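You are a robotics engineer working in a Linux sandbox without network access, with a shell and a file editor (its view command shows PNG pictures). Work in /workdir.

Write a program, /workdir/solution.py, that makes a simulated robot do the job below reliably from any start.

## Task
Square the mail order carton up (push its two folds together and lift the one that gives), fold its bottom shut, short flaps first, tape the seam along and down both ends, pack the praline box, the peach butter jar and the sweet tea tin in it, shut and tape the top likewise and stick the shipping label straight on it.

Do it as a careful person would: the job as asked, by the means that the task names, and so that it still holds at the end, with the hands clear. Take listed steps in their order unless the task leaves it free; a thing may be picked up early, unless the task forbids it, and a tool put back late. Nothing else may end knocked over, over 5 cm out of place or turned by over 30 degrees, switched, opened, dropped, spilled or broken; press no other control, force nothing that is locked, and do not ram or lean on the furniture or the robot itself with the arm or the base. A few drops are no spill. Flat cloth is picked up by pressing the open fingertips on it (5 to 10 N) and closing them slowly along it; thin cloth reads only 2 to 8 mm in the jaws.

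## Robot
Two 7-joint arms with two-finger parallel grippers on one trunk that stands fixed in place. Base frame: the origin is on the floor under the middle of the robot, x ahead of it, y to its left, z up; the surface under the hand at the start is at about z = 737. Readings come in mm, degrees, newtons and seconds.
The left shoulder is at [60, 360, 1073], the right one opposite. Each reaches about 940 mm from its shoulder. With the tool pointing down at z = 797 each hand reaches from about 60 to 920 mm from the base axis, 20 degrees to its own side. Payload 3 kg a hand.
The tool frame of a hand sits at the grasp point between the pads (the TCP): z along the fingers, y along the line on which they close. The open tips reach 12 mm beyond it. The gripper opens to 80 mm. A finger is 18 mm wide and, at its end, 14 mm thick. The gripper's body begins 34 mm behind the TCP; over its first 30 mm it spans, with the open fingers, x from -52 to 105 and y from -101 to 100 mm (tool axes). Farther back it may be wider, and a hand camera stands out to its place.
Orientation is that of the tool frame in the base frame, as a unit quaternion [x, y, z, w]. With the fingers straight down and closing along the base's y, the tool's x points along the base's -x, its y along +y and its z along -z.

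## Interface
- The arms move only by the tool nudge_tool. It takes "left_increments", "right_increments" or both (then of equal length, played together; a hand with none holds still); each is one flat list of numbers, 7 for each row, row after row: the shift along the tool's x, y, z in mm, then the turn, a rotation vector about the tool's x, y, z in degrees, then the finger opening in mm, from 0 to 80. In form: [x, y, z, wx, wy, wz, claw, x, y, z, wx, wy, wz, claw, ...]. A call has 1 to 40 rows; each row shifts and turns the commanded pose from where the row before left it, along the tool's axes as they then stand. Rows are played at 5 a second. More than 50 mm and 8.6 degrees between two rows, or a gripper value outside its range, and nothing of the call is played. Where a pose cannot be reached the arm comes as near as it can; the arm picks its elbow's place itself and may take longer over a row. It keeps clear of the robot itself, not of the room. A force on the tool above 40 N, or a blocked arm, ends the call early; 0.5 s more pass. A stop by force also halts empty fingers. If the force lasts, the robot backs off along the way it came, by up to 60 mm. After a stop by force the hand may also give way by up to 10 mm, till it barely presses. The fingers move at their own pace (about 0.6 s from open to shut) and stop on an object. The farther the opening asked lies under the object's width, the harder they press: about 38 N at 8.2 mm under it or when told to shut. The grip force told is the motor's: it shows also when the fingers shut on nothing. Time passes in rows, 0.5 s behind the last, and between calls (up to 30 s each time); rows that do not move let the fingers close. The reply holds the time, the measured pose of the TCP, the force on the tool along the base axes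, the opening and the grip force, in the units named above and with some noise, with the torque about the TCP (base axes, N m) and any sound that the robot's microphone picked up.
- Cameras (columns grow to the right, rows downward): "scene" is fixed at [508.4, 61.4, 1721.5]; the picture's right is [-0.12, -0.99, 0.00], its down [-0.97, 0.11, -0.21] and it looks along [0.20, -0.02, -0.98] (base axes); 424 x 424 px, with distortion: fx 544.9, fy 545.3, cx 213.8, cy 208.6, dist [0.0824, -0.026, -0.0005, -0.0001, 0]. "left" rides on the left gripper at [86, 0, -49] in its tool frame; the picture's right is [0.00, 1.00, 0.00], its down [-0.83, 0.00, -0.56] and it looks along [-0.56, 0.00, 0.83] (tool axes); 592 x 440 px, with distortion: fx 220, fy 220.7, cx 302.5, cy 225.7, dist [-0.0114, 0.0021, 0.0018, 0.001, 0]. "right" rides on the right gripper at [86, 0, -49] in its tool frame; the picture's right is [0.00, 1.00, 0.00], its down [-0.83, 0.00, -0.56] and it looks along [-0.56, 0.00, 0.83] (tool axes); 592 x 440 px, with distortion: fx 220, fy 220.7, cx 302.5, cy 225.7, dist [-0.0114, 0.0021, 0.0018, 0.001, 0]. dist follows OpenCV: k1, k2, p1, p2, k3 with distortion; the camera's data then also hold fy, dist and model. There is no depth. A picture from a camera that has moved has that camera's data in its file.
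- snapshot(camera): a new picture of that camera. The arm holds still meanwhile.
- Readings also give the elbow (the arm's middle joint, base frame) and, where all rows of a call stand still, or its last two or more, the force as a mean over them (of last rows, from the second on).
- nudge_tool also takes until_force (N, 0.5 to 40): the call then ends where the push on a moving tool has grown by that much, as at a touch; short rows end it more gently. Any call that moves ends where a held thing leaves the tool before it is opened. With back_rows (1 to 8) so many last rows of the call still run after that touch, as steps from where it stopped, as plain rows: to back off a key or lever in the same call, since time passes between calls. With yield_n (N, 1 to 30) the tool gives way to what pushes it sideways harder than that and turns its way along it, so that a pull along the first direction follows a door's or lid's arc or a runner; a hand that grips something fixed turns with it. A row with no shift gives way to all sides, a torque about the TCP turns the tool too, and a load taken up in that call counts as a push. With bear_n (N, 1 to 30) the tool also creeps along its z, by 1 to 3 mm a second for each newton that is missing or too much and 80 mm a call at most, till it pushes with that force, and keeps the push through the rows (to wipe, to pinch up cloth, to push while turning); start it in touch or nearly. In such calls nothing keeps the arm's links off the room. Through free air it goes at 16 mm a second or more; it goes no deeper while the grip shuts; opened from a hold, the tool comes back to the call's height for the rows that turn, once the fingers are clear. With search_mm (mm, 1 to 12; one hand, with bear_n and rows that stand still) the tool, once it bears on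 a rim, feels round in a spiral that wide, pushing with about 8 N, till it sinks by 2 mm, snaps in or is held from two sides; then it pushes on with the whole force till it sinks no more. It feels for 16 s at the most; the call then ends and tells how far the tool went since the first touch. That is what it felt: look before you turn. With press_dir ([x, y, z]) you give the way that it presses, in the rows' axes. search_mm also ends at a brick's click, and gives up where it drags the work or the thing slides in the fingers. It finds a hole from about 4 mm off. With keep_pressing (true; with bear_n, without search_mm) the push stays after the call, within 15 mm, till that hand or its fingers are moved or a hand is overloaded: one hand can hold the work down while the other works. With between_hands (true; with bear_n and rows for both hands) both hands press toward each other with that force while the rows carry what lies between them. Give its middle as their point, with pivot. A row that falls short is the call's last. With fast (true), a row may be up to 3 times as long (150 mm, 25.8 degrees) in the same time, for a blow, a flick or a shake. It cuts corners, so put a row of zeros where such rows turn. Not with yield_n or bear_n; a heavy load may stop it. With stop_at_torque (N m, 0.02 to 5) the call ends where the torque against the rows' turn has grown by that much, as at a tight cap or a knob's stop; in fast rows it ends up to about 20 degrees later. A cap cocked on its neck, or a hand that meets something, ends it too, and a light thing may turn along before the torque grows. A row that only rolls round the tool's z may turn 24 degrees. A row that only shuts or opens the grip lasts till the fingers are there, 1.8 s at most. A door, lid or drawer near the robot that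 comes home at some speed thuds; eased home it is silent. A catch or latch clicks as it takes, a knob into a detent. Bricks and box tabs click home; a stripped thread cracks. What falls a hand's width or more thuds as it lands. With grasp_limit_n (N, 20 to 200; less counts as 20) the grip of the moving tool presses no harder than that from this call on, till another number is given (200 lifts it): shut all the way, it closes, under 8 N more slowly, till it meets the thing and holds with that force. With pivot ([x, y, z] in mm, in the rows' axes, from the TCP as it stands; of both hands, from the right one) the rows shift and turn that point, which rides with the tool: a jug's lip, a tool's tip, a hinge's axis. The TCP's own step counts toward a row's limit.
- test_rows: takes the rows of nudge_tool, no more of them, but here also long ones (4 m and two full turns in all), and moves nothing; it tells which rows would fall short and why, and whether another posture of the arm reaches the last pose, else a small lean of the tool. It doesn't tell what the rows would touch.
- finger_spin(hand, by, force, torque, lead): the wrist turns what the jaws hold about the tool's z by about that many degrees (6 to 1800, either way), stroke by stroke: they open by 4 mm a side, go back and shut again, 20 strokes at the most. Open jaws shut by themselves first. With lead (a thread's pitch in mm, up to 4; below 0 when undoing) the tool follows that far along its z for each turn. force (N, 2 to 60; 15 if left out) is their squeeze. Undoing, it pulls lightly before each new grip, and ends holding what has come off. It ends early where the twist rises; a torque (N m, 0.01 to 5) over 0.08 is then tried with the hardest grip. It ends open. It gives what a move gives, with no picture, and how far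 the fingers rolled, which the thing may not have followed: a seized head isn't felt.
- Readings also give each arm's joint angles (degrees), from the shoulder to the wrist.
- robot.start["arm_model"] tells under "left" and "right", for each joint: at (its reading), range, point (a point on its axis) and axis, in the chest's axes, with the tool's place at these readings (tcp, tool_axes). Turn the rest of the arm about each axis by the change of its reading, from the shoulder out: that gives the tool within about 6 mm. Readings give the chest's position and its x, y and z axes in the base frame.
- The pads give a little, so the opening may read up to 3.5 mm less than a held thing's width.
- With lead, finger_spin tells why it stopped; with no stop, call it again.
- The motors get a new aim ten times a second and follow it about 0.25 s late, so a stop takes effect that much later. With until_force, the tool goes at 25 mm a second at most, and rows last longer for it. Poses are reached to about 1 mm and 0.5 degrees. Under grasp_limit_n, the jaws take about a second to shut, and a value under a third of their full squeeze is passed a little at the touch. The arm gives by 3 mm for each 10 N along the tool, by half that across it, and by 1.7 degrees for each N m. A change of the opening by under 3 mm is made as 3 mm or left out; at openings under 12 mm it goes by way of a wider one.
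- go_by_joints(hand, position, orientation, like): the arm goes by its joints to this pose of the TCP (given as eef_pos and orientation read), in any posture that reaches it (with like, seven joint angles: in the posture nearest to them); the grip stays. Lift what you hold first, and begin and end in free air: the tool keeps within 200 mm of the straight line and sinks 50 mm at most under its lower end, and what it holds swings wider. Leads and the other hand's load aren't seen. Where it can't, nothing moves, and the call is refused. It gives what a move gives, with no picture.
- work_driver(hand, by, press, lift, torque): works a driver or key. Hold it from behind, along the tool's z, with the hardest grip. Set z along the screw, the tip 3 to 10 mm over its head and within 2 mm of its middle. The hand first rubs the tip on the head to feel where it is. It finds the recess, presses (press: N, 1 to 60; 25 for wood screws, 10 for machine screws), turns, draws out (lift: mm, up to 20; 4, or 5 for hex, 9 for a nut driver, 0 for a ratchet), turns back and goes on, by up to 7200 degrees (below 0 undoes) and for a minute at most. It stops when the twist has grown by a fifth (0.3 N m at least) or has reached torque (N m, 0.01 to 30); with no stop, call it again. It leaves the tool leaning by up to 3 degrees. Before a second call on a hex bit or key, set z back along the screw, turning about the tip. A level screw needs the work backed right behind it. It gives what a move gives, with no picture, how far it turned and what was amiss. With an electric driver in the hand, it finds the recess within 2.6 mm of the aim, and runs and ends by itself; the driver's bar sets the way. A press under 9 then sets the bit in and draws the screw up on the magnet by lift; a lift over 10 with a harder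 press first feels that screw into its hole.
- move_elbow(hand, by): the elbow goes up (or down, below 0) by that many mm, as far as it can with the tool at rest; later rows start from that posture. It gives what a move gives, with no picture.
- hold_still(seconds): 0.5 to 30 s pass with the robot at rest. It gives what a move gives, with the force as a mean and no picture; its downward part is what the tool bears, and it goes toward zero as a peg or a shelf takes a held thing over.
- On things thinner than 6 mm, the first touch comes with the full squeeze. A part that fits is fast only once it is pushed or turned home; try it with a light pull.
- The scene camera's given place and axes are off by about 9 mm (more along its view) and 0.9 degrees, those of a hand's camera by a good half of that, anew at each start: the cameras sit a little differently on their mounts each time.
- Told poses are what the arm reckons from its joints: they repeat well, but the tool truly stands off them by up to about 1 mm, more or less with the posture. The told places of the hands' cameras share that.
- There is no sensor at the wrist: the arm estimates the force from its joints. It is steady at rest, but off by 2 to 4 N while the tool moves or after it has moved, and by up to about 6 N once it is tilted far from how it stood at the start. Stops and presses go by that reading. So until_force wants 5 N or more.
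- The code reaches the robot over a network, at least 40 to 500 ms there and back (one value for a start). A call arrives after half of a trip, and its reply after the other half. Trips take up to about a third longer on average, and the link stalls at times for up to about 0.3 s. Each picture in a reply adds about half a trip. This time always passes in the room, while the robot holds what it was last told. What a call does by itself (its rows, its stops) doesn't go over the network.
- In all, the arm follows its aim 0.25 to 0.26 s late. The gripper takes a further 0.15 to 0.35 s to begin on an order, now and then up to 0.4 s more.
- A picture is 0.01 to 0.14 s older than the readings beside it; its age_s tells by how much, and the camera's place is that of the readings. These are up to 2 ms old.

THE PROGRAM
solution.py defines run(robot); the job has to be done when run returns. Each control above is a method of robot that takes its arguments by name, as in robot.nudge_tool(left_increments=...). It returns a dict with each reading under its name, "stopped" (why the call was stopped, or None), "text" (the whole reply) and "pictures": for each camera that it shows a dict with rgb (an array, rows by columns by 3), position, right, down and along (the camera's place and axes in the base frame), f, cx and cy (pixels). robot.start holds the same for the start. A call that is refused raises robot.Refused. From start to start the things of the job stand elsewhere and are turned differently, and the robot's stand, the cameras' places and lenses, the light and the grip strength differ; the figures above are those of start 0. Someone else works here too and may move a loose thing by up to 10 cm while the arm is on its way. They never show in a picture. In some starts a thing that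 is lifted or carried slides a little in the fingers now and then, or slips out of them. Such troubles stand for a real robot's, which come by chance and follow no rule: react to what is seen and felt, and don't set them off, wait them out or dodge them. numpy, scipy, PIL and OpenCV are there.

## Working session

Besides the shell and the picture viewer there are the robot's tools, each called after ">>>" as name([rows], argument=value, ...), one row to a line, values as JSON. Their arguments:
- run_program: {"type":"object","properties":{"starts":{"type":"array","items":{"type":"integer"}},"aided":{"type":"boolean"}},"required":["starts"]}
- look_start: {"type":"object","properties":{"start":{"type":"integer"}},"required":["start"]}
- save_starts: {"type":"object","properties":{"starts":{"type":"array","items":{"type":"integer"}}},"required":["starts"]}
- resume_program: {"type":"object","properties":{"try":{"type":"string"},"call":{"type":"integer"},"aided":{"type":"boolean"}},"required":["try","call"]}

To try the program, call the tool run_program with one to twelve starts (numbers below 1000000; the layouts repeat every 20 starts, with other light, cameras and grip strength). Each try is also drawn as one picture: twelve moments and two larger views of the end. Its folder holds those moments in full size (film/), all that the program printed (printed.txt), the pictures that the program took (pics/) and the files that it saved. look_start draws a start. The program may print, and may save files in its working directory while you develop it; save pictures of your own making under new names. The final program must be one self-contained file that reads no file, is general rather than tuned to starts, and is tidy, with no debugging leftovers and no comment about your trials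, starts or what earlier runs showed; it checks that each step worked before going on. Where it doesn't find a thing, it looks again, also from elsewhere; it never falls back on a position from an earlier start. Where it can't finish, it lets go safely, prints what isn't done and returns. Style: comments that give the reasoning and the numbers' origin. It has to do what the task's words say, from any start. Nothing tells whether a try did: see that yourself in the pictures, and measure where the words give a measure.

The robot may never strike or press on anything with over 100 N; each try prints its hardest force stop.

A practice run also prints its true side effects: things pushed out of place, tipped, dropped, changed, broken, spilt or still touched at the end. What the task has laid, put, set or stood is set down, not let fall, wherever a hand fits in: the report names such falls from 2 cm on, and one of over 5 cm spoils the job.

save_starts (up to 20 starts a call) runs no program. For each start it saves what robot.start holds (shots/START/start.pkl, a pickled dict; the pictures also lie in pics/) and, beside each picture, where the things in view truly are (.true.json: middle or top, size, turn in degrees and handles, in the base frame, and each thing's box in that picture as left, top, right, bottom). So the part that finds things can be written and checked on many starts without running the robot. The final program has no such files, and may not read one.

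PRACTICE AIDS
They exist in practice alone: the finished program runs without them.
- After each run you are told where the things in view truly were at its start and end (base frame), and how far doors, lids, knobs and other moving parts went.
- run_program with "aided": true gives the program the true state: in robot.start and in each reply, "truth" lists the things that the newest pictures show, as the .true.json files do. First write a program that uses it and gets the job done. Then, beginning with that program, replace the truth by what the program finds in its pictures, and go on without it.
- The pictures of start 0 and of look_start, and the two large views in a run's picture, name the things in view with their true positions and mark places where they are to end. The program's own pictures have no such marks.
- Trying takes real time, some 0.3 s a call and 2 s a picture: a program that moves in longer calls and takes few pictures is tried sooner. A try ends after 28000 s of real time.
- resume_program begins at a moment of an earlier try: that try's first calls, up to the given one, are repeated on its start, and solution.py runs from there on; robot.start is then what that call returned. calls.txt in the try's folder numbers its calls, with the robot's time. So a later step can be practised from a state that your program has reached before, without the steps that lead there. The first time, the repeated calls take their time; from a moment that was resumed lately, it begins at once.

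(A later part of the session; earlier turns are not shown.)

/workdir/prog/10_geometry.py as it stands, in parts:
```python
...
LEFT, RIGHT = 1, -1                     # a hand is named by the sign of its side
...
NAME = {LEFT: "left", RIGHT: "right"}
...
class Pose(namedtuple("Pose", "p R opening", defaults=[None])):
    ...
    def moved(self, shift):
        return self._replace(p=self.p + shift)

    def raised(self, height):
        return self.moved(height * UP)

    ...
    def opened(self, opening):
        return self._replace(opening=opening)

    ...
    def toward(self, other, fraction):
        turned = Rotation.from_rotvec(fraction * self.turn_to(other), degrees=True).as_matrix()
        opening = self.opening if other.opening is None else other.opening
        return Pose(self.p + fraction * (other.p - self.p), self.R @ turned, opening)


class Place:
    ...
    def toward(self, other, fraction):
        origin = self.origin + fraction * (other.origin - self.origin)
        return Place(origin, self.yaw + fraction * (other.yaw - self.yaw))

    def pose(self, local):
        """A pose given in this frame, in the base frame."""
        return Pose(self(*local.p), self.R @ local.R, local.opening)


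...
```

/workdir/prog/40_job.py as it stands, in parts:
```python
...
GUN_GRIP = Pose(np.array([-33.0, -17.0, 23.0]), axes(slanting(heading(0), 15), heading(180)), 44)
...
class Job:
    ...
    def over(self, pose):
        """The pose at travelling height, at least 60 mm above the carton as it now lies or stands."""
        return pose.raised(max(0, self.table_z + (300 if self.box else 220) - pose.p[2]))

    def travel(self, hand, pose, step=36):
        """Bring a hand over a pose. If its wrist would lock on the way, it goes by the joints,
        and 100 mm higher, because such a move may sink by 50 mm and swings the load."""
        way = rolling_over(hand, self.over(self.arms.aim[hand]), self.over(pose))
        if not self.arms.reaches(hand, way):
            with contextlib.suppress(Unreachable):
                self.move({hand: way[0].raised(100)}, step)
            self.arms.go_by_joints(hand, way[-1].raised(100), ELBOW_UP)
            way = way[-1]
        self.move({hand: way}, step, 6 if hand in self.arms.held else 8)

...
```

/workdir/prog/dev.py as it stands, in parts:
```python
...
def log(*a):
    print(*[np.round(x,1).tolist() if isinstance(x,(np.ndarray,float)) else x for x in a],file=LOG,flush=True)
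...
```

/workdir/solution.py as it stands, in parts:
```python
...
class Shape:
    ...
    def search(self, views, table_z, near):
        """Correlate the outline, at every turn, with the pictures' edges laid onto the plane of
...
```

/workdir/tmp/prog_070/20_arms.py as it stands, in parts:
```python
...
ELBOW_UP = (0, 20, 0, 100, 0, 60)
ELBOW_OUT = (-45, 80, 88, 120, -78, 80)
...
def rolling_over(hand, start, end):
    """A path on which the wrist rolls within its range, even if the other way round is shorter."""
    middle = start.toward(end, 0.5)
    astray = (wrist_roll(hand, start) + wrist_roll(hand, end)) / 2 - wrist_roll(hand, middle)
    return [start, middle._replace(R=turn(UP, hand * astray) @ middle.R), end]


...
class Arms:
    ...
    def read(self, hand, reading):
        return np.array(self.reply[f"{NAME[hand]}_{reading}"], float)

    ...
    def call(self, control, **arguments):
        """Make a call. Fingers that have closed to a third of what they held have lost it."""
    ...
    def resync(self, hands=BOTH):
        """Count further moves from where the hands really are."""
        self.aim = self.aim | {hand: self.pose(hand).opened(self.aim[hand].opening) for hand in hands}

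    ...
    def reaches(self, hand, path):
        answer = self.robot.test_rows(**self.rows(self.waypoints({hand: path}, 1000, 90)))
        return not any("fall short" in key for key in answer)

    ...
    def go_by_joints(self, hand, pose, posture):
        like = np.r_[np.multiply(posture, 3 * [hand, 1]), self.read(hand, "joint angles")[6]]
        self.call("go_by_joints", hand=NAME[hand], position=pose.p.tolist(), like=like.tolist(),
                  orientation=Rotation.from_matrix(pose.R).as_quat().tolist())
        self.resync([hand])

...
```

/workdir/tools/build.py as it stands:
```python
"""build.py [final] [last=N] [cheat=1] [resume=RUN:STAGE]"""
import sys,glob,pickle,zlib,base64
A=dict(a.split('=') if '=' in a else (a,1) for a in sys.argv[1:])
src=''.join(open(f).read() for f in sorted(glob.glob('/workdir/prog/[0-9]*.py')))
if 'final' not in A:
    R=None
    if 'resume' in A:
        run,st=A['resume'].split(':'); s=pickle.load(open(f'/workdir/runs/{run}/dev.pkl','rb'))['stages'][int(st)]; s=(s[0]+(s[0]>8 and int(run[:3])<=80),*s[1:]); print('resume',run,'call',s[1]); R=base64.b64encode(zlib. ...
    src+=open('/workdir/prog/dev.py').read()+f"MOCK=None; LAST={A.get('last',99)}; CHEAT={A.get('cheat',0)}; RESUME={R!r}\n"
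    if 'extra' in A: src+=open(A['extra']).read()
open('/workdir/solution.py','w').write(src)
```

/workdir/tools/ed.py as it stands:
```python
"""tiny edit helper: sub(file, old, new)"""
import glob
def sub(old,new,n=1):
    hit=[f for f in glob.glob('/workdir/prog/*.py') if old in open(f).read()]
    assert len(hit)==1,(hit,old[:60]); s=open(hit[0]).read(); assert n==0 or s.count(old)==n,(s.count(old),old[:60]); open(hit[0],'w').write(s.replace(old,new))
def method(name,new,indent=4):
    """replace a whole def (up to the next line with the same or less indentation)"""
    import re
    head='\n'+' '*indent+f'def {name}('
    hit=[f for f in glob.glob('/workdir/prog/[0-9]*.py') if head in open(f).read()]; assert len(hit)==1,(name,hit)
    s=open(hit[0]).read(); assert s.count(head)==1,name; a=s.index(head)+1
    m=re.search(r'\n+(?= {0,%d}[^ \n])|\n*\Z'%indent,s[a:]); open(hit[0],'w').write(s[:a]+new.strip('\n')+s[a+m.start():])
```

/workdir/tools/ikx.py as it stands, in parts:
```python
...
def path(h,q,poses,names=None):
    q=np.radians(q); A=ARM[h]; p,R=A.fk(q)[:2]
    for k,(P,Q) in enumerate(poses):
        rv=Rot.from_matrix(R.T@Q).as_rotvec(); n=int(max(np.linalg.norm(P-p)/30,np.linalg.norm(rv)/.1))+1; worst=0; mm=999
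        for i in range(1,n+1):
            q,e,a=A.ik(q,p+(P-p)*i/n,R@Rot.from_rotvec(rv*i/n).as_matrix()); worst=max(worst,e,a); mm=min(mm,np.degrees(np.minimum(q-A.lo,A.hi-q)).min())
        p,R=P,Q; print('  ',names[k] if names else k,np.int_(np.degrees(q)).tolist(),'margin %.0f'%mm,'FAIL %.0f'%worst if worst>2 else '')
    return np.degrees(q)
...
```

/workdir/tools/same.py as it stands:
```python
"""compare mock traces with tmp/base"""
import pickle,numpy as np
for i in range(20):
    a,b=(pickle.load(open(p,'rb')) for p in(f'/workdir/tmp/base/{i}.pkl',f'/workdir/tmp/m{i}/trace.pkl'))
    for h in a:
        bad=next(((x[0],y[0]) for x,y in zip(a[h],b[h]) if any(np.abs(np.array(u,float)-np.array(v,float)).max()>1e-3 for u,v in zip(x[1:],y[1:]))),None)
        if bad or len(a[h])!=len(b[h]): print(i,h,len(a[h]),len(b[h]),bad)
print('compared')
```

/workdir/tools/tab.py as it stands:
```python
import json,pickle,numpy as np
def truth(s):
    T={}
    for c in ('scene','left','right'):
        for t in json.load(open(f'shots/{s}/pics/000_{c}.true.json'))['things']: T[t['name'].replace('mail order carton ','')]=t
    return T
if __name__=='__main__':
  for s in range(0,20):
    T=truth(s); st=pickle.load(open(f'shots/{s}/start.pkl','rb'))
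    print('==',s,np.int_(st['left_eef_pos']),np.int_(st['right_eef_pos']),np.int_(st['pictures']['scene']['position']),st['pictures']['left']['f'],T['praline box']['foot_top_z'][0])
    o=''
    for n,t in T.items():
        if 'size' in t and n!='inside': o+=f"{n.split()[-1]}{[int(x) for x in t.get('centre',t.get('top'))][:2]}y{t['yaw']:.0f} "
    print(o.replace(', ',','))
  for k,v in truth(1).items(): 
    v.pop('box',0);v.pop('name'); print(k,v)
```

```bash
cd /workdir && export OMP_NUM_THREADS=1 && cat > tmp/pre3.py <<'E'
def PRE(job):
    a=job.arms; R=a.robot; a.aim[RIGHT]=a.aim[RIGHT].opened(0); a.held[RIGHT]=22
    home=job.over(job.gun_home.pose(GUN_GRIP).opened(0))
    def st(m): log('==',m,a.read(RIGHT,'eef_pos'),a.read(RIGHT,'joint angles'),a.reaches(RIGHT,rolling_over(RIGHT,a.aim[RIGHT],home)))
    def t(m,f):
        try: f(); a.resync(); st(m+' ok'); return True
        except Exception as e: log('==',m,repr(e)[:60])
    def free(p): a.call("go_by_joints",hand='right',position=p.p.tolist(),orientation=Rotation.from_matrix(p.R).as_quat().tolist())
    here=a.aim[RIGHT]
    for m,f in (('home free',lambda:free(home.raised(100))),('home out',lambda:a.go_by_joints(RIGHT,home.raised(100),ELBOW_OUT)),('home low',lambda:a.go_by_joints(RIGHT,home,ELBOW_UP)),('home high',lambda:a.go_by_joints(RIGHT,home.raised(250),ELBOW_UP)),
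                ('unturned',lambda:a.go_by_joints(RIGHT,here._replace(p=home.raised(100).p),ELBOW_UP)),('unturned free',lambda:free(here._replace(p=home.raised(100).p))),
                ('half',lambda:a.go_by_joints(RIGHT,here.toward(home.raised(100),.5),ELBOW_UP)),('fwd',lambda:a.go_by_joints(RIGHT,here.moved(np.array([150,0,50])),ELBOW_UP))):
        if t(m,f): break
    t('home',lambda:a.go_by_joints(RIGHT,home.raised(100),ELBOW_UP))
    raise KeyboardInterrupt
E
python tools/build.py resume=087_start217:116 extra=tmp/pre3.py
```

```text
resume 087_start217 call 734
```

>>> resume_program(try="087_start217", call=733, aided=true)

```text
start 217: the program ran to its end; ended at 1479 s after 9 calls; force stops 0; side effects: mo gun is still touched; picture: runs/089_start217/film.png
truly, at the start (base frame, mm): mail order carton middle [698.0, -83.0, 741.0], turned -91.0 degrees; praline box middle [693.0, 197.0, 759.0], turned -124.0 degrees; mail order carton inside top [654.0, -82.0, 813.0], turned -91.0 degrees; peach butter jar middle [627.0, -370.0, 772.0], turned -78.0 degrees; sweet tea tin middle [593.0, 98.0, 773.0], turned -79.0 degrees; shipping label middle [837.0, 99.0, 814.0], turned -94.0 degrees; mail order carton back bottom flap middle [611.0, -222.0, 750.0], turned to 0.0 degrees (shut 90.0, open 0.0); mail order carton left bottom flap middle [616.0, -52.0, 747.0], turned to 0.0 degrees (shut 90.0, open 0.0); mail order carton front bottom flap middle [612.0, -82.0, 741.0], turned to 0.0 degrees (shut 90.0, open 0.0); mail order carton left wall middle [699.0, -53.0, 747.0], turned to 2.0 degrees (shut 90.0, open 0.0); mail order carton back wall middle [697.0, -223.0, 750.0], turned to 178.0 degrees (shut 90.0, open 0.0);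 mail order carton left top flap middle [781.0, -54.0, 747.0], turned to 0.0 degrees (shut 90.0, open 0.0); label feeder middle [868.0, 97.0, 777.0], turned -94.0 degrees; mail order carton back top flap middle [783.0, -224.0, 750.0], turned to 0.0 degrees (shut 90.0, open 0.0)
truly, at the end (base frame, mm): mail order carton middle [581.0, -112.0, 792.0], turned 171.0 degrees; shipping label middle [837.0, 99.0, 814.0], turned -94.0 degrees; red tape gun middle [719.0, -501.0, 1145.0], turned -6.0 degrees; mail order carton back top flap middle [597.0, -5.0, 842.0], turned to 90.3 degrees (shut 90.0, open 0.0); mail order carton right top flap middle [526.0, -31.0, 838.0], turned to 90.0 degrees (shut 90.0, open 0.0); mail order carton front top flap middle [586.0, -77.0, 842.0], turned to 90.3 degrees (shut 90.0, open 0.0); mail order carton left top flap middle [657.0, -51.0, 838.0], turned to 90.0 degrees (shut 90.0, open 0.0); mail order carton back wall middle [602.0, 30.0, 792.0], turned to 90.2 degrees (shut 90.0, open 0.0); mail order carton right wall middle [491.0, -26.0, 792.0], turned to 89.8 degrees (shut 90.0, open 0.0); mail order carton left wall middle [692.0, -56.0, 792.0], turned to 89.8 degrees (shut 90.0, open 0.0); label feeder middle [868.0, 97.0, 777.0], turned -94.0 degrees
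truly, parts that move: mail order carton back bottom flap turns from 90 (shut) to 0 (open) degrees: 0 at the start, 0 to 0 on the way, 0 at the end; mail order carton left bottom flap turns from 90 (shut) to 0 (open) degrees: 0 at the start, 0 to 0 on the way, 0 at the end; mail order carton front bottom flap turns from 90 (shut) to 0 (open) degrees: 0 at the start, 0 to 0 on the way, 0 at the end; mail order carton left wall turns from 90 (shut) to 0 (open) degrees: 2 at the start, 2 to 89.8 on the way, 89.8 at the end; mail order carton back wall turns from 90 (shut) to 0 (open) degrees: 178 at the start, 90.2 to 178 on the way, 90.2 at the end; mail order carton left top flap turns from 90 (shut) to 0 (open) degrees: 0 at the start, 0 to 90 on the way, 90 at the end; mail order carton back top flap turns from 90 (shut) to 0 (open) degrees: 0 at the start, 0 to 90.3 on the way, 90.3 at the end; mail order carton right top flap turns from 90 (shut) to 0 (open) degrees: 90 at the start, 90 to 90 on the way, 90 at the end
```

```bash
cd /workdir && grep "^==" runs/089_start217/log.txt | cut -c1-220
```

```text
== STAGE 16 tape call 734
== home free Refused('it found no way there; nothing moved')
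== home out Refused('it found no way there; nothing moved')
== home low Refused('it found no way there; nothing moved')
== home high Refused('it found no way there; nothing moved')
== unturned Refused('it found no way there; nothing moved')
== unturned free ok [684.6, -514.1, 1138.3] [95.7, -46.1, -109.2, 97.1, 38.0, 71.4, 32.8] True
== home ok [684.4, -514.4, 1137.9] [-28.3, 6.6, 14.6, 105.0, 0.3, 53.8, -8.6] True
== FAILED KeyboardInterrupt() ['PRE:2461']
```

```bash
cd /workdir && export OMP_NUM_THREADS=1 && python - <<'E'
import sys
sys.path.insert(0,'tools')
from ed import *
method('go_by_joints','''
    def go_by_joints(self, hand, pose, posture=None):
        goal = {"position": pose.p.tolist(), "orientation": Rotation.from_matrix(pose.R).as_quat().tolist()}
        if posture:
            goal["like"] = np.r_[np.multiply(posture, 3 * [hand, 1]), self.read(hand, "joint angles")[6]].tolist()
        self.call("go_by_joints", hand=NAME[hand], **goal)
        self.resync([hand])
''')
sub('''            self.arms.go_by_joints(hand, way[-1].raised(100), ELBOW_UP)
            way = way[-1]
''','''            goal = way[-1].raised(100)
            try:
                self.arms.go_by_joints(hand, goal, ELBOW_UP)
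            except self.arms.robot.Refused:     # from a cramped posture: first get there anyhow, then turn
                self.arms.go_by_joints(hand, goal._replace(R=way[0].R))
                self.arms.go_by_joints(hand, goal, ELBOW_UP)
            way = way[-1]
''')
E
(time MG=3 timeout 550 python tools/mock2.py) 2>&1 | tail -30 | cut -c1-200
```

```text
L0 spot [625, -58] t0 == FAILED KeyboardInterrupt() ['PRE:2461'] | 
L1 spot [625, -58] t0 == FAILED KeyboardInterrupt() ['PRE:2461'] | 
L2 spot [625, -58] t0 == FAILED KeyboardInterrupt() ['PRE:2461'] | 
L3 spot [625, -58] t0 == FAILED KeyboardInterrupt() ['PRE:2461'] | 
L4 spot [625, -58] t0 == FAILED KeyboardInterrupt() ['PRE:2461'] | 
L5 spot [625, -58] t0 == FAILED KeyboardInterrupt() ['PRE:2461'] | 
L6 spot [625, -58] t0 == FAILED KeyboardInterrupt() ['PRE:2461'] | 
L7 spot [625, -58] t0 == FAILED KeyboardInterrupt() ['PRE:2461'] | 
L8 spot [625, -58] t0 == FAILED KeyboardInterrupt() ['PRE:2461'] | 
L9 spot [625, -58] t0 == FAILED KeyboardInterrupt() ['PRE:2461'] | 
L10 spot [625, -58] t0 == FAILED KeyboardInterrupt() ['PRE:2461'] | 
L11 spot [625, -58] t0 == FAILED KeyboardInterrupt() ['PRE:2461'] | 
L12 spot [625, -58] t0 == FAILED KeyboardInterrupt() ['PRE:2461'] | 
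L13 spot [625, -58] t0 == FAILED KeyboardInterrupt() ['PRE:2461'] | 
L14 spot [625, -58] t0 == FAILED KeyboardInterrupt() ['PRE:2461'] | 
L15 spot [625, -58] t0 == FAILED KeyboardInterrupt() ['PRE:2461'] | 
L16 spot [625, -58] t0 == FAILED KeyboardInterrupt() ['PRE:2461'] | 
L17 spot [625, -58] t0 == FAILED KeyboardInterrupt() ['PRE:2461'] | 
L18 spot [625, -58] t0 == FAILED KeyboardInterrupt() ['PRE:2461'] | 
L19 spot [625, -58] t0 == FAILED KeyboardInterrupt() ['PRE:2461'] | 

real	0m1.649s
user	0m2.811s
sys	0m0.109s
```

```bash
cd /workdir && export OMP_NUM_THREADS=1 && timeout 300 python tools/same.py 2>&1 | tail -30 | cut -c1-200; python tools/build.py final; python -m pyflakes solution.py 2>&1 | head; awk 'length>120' solution.py | wc -l; wc -l solution.py; python - <<'E'
import ast,re,collections
s=open('/workdir/solution.py').read(); t=ast.parse(s)
names=[n.name for n in ast.walk(t) if isinstance(n,(ast.FunctionDef,ast.ClassDef))]+[x.id for n in t.body if isinstance(n,ast.Assign) for x in ast.walk(n.targets[0]) if isinstance(x,ast.Name)]
c=collections.Counter([n.id for n in ast.walk(t) if isinstance(n,ast.Name) and isinstance(n.ctx,ast.Load)]+[n.attr for n in ast.walk(t) if isinstance(n,ast.Attribute) and isinstance(n.ctx,ast.Load)])
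print('unused',[n for n in names if not c[n] and not n.startswith('__')])
for f in ast.walk(t):
    if isinstance(f,ast.FunctionDef):
        st={n.id for n in ast.walk(f) if isinstance(n,ast.Name) and isinstance(n.ctx,ast.Store)}|{a.arg for a in f.args.args}; ld={n.id for n in ast.walk(f) if isinstance(n,ast.Name) and isinstance(n.ctx,ast.Load)}
        if st-ld-{'_','self'}: print(f.name,st-ld-{'_','self'})
print([l for l in s.splitlines() if re.search(r'(?i)\b(trial|tries|practice|earlier run|start \d|debug|truth)\b',l)])
E
```

```text
10 right 2205 0 None
10 both 2913 0 None
11 left 1505 0 None
11 right 2184 0 None
11 both 2879 0 None
12 left 1505 0 None
12 right 2180 0 None
12 both 2876 0 None
13 left 1693 0 None
13 right 1969 0 None
13 both 2841 0 None
14 left 1509 0 None
14 right 2190 0 None
14 both 2876 0 None
15 left 1458 0 None
15 right 2183 0 None
15 both 2816 0 None
16 left 1545 0 None
16 right 2201 0 None
16 both 2902 0 None
17 left 1453 0 None
17 right 2190 0 None
17 both 2829 0 None
18 left 1556 0 None
18 right 2199 0 None
18 both 2921 0 None
19 left 1417 0 None
19 right 2157 0 None
19 both 2770 0 None
compared
python3.13: No module named pyflakes
0
2314 solution.py
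unused ['run']
green {'v'}
red {'v'}
gold {'v'}
grey {'h', 'v'}
[]
```

```bash
cd /workdir && export OMP_NUM_THREADS=1 && python tools/build.py && (time MG=3 timeout 550 python tools/mock2.py) 2>&1 | tail -26 | cut -c1-170; python tools/build.py final
```

```text
L0 spot [663, -20] t813  | HIT close_on:1385 right tape gun -4; HIT turn_over:2094 left shipping label -1
L1 spot [655, -48] t811  | HIT close_on:1385 right tape gun -4
L2 spot [666, -6] t817  | HIT close_on:1385 right tape gun -4
L3 spot [678, -4] t793  | HIT close_on:1385 right tape gun -4
L4 spot [627, -19] t816  | HIT close_on:1385 right tape gun -4
L5 spot [633, 11] t809  | HIT close_on:1385 right tape gun -4
L6 spot [623, -63] t815  | HIT close_on:1385 right tape gun -4
L7 spot [635, 37] t772  | HIT close_on:1385 right tape gun -4
L8 spot [632, -35] t794  | HIT close_on:1385 right tape gun -4
L9 spot [613, -46] t812  | HIT close_on:1385 right tape gun -4; HIT turn_over:2094 left shipping label -0
L10 spot [634, -64] t822  | HIT close_on:1385 right tape gun -4
L11 spot [658, -15] t814  | HIT close_on:1385 right tape gun -4
L12 spot [661, -41] t814  | HIT close_on:1385 right tape gun -4
L13 spot [668, 25] t799  | HIT close_on:1385 right tape gun -4
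L14 spot [648, -51] t814  | HIT close_on:1385 right tape gun -4
L15 spot [707, -24] t795  | HIT close_on:1385 right tape gun -4; HIT turn_over:2094 left shipping label -0
L16 spot [695, -78] t815  | HIT close_on:1385 right tape gun -4
L17 spot [626, -58] t797  | HIT close_on:1385 right tape gun -4
L18 spot [631, -34] t823  | HIT close_on:1385 right tape gun -4
L19 spot [658, -30] t785  | HIT close_on:1385 right tape gun -4

real	1m18.360s
user	2m33.345s
sys	0m1.025s
```

```bash
cd /workdir && sed -n '/def seek/,/def watching/p;/def back_off/,/# Picking things/p;/def retrieve_gun/,/def roller_at/p' prog/40_job.py
```

```text
    def seek(self, thing, fallen=()):
        """Find a thing that is no longer where it was, from three sides and from further and
        further away. If it has been dropped, it is also sought from over the carton, in each of
        the stances that it may have fallen into; the best match among these is given."""
        hand = self.hand_beside(thing)
        last_seen = np.minimum(thing.place.origin, [700, np.inf, np.inf])       # keeps the viewpoints within reach
        rounds = [(last_seen, 30, 400), (last_seen, 30, 500)]
        if fallen:
            self.park()
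            rounds.append((self.spot.origin, 18, 400))
        for target, slant, distance in rounds:
            views = []
            for azimuth in (170, 130, 90):
                views += self.arms.look({hand: viewpoint(hand, target, azimuth, slant, distance)})
            supports = {stance: self.locate(stance, views) for stance in fallen or [thing]}
            if any(supports.values()):
                return max(supports, key=supports.get)
        raise Trouble(f"the {thing.name} cannot be found")

    def watching(self, hand, azimuth=105):
    def back_off(self):
        """Put back what is carried, let go of the rest and draw both hands out of the way."""
        for hand in (RIGHT, LEFT):      # the gun leaves while the left hand still pins the carton
            self.arms.resync()
            if hand in self.arms.held and hand in self.taken_from:
                origin = self.taken_from[hand]
                self.travel(hand, origin, 16)
                self.put_down(hand, origin)
            self.taken_from.pop(hand, None)
            self.arms.release(hand, min(80, self.arms.pose(hand).opening + 14))
            if self.arms.aim[hand].p[2] < self.table_z + 280:
                with contextlib.suppress(Unreachable):
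                    self.move({hand: self.arms.aim[hand].backed(38)}, 10)       # out from between the flaps
                self.move({hand: self.over(self.arms.aim[hand])}, 16)
        if self.spot:
            self.park()

    def recover(self):
        """Free the hands and see anew where the things are."""
        self.back_off()
        if not self.spot:
            return
        if self.box:
            self.see_box(leeway=90)
        elif self.tube:
            self.see_tube()
        for good in self.goods:
            if good in self.on_table:
                self.recover_good(good)
        if not self.tube:
            self.survey()
        self.clear_spot(margin=-4)

    def recover_good(self, good):
        """Find a good that may have fallen: into the carton, onto its foot or onto its side."""
        for _ in range(3):
            found = self.seek(good, [good, self.toppled[good]])
            good.place = found.place
            self.park()
            if self.box and self.box.hinge == UPRIGHT and self.box.contains(good.place):
                self.on_table.remove(good)
            elif good is self.praline:      # too long to be gripped by its ends, it is packed as it lies
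                good.shape, good.width, found.shape, found.width = found.shape, found.width, good.shape, good.width
            elif found is not good:
                self.stand_up(good)
                continue
            return
        raise Trouble(f"the {good.name} does not stay upright")

    def take_fallen(self, thing, hand, pose):
        """Grip a fallen thing where it has just been found. One close view would not tell its stance."""
        self.travel(hand, pose)
        if not self.close_on(thing, hand, pose, GENTLE):
            raise Trouble(f"the fallen {thing.name} cannot be gripped")

    def ways_to_stand_up(self, good, hand):
        """Pairs of poses, with the place where they leave the toppled jar or tin. It is gripped
        14 mm from its top, with the hand slanting over that end; after a quarter turn the hand
        slants the other way."""
        table = block((0, 900), (-1500, 1500), (-40, 0)).posed(self.edge.origin, self.edge.R)
        solids, places = self.obstacles(good) + [table], list(itertools.islice(self.free_places(good, []), 0, 120, 20))
        for slant, camera in itertools.product((45, 60, 30, 15), (180, 0)):
            R = axes(slanting(heading(180), slant), heading(camera))
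            start = good.place.pose(Pose(np.array([19, 0, 25]), R, 68))
            for place, spun in itertools.product(places, (0, 90, -90, 180)):
                end = place.shifted(0, 0, spun).pose(Pose(52 * UP, turn(heading(90), -90) @ R, 68))
                if min(ease(hand, start, solids), ease(hand, end, solids)) > 2:
                    yield start, end, place

    def stand_up(self, good):
        hand = self.hand_beside(good)
        for start, end, place in self.ways_to_stand_up(good, hand):
            swing = rolling_over(hand, start.raised(130).opened(0), end.raised(130).opened(0))
            if self.can_fetch(hand, start, [*swing, end]):
                self.take_fallen(good, hand, start)
                self.move({hand: swing}, 20, 6)
                self.put_down(hand, end)
                good.place = place
                return
        raise Trouble(f"the {good.name} cannot be stood up where it lies")

    # ---------------------------------------------------------------------------------
    # Picking things up
    def retrieve_gun(self):
        """If the gun has slipped out of the hand, bring it back onto its plate and to its place,
        to within half of the 5 cm and 30 degrees that are allowed."""
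        if not self.gun_astray:
            return
        home = self.gun_home
        for _ in range(4):
            self.gun.place = home.toward(self.spot, 0.3)        # it is somewhere along that way
            gun = self.seek(self.gun, FALLEN_GUNS)
            if gun.roll == 0 and gun.place.distance(home) < 25 and abs(wrap(gun.place.yaw - home.yaw)) < 15:
                self.gun.place, self.gun_astray = gun.place, False
                self.see_box()
                return
            self.bring_gun_home(gun)
        raise Trouble("the tape gun cannot be laid back in its place")

    def way_home(self, gun):
        """The pose at which the fallen gun can be gripped, and those that lay it in its place."""
        solids = self.obstacles(self.gun)
        for grasp, laying in gun.handlings():
            start, (*way, end) = gun.place.pose(grasp), map(self.gun_home.pose, laying)
            # If a good stands under the palm, the handle's end is let go that much higher.
            ends = [pose for pose in map(end.raised, steps(0, 60, 4)) if ease(RIGHT, pose, solids) > 2]
            if ends and ease(RIGHT, start, solids + gun.solids()) > 2 and self.can_fetch(RIGHT, start, []):
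                return start, [*way, ends[0]]
        raise Trouble("the tape gun has fallen where the hand cannot get at it")

    def bring_gun_home(self, gun):
        start, way = self.way_home(gun)
        self.take_fallen(gun, RIGHT, start)
        if len(way) == 1:               # carried level, it must not swing down
            self.arms.grip(RIGHT, HARDEST, 0, 80)
        lifted = self.arms.aim[RIGHT].raised(340)                           # clear of the table even if it hangs
        self.move({RIGHT: lifted}, 10)
        self.move({RIGHT: lifted._replace(p=self.over(way[0]).p)}, 20)      # away from the carton before it turns
        self.travel(RIGHT, way[0], 20)
        self.move({RIGHT: [*way[:-1], way[-1].raised(20)]}, 10, 5)
        self.put_down(RIGHT, way[-1])
        self.move({RIGHT: self.over(way[0]).opened(80)})

    def roller_at(self, x, z, dip):
```

```bash
cd /workdir && python tools/build.py final && cp solution.py tmp/final_090.py && rm -rf tmp/prog_090 && cp -r prog tmp/prog_090 && grep -c "Spy\|RESUME" solution.py
```

```text
0
```

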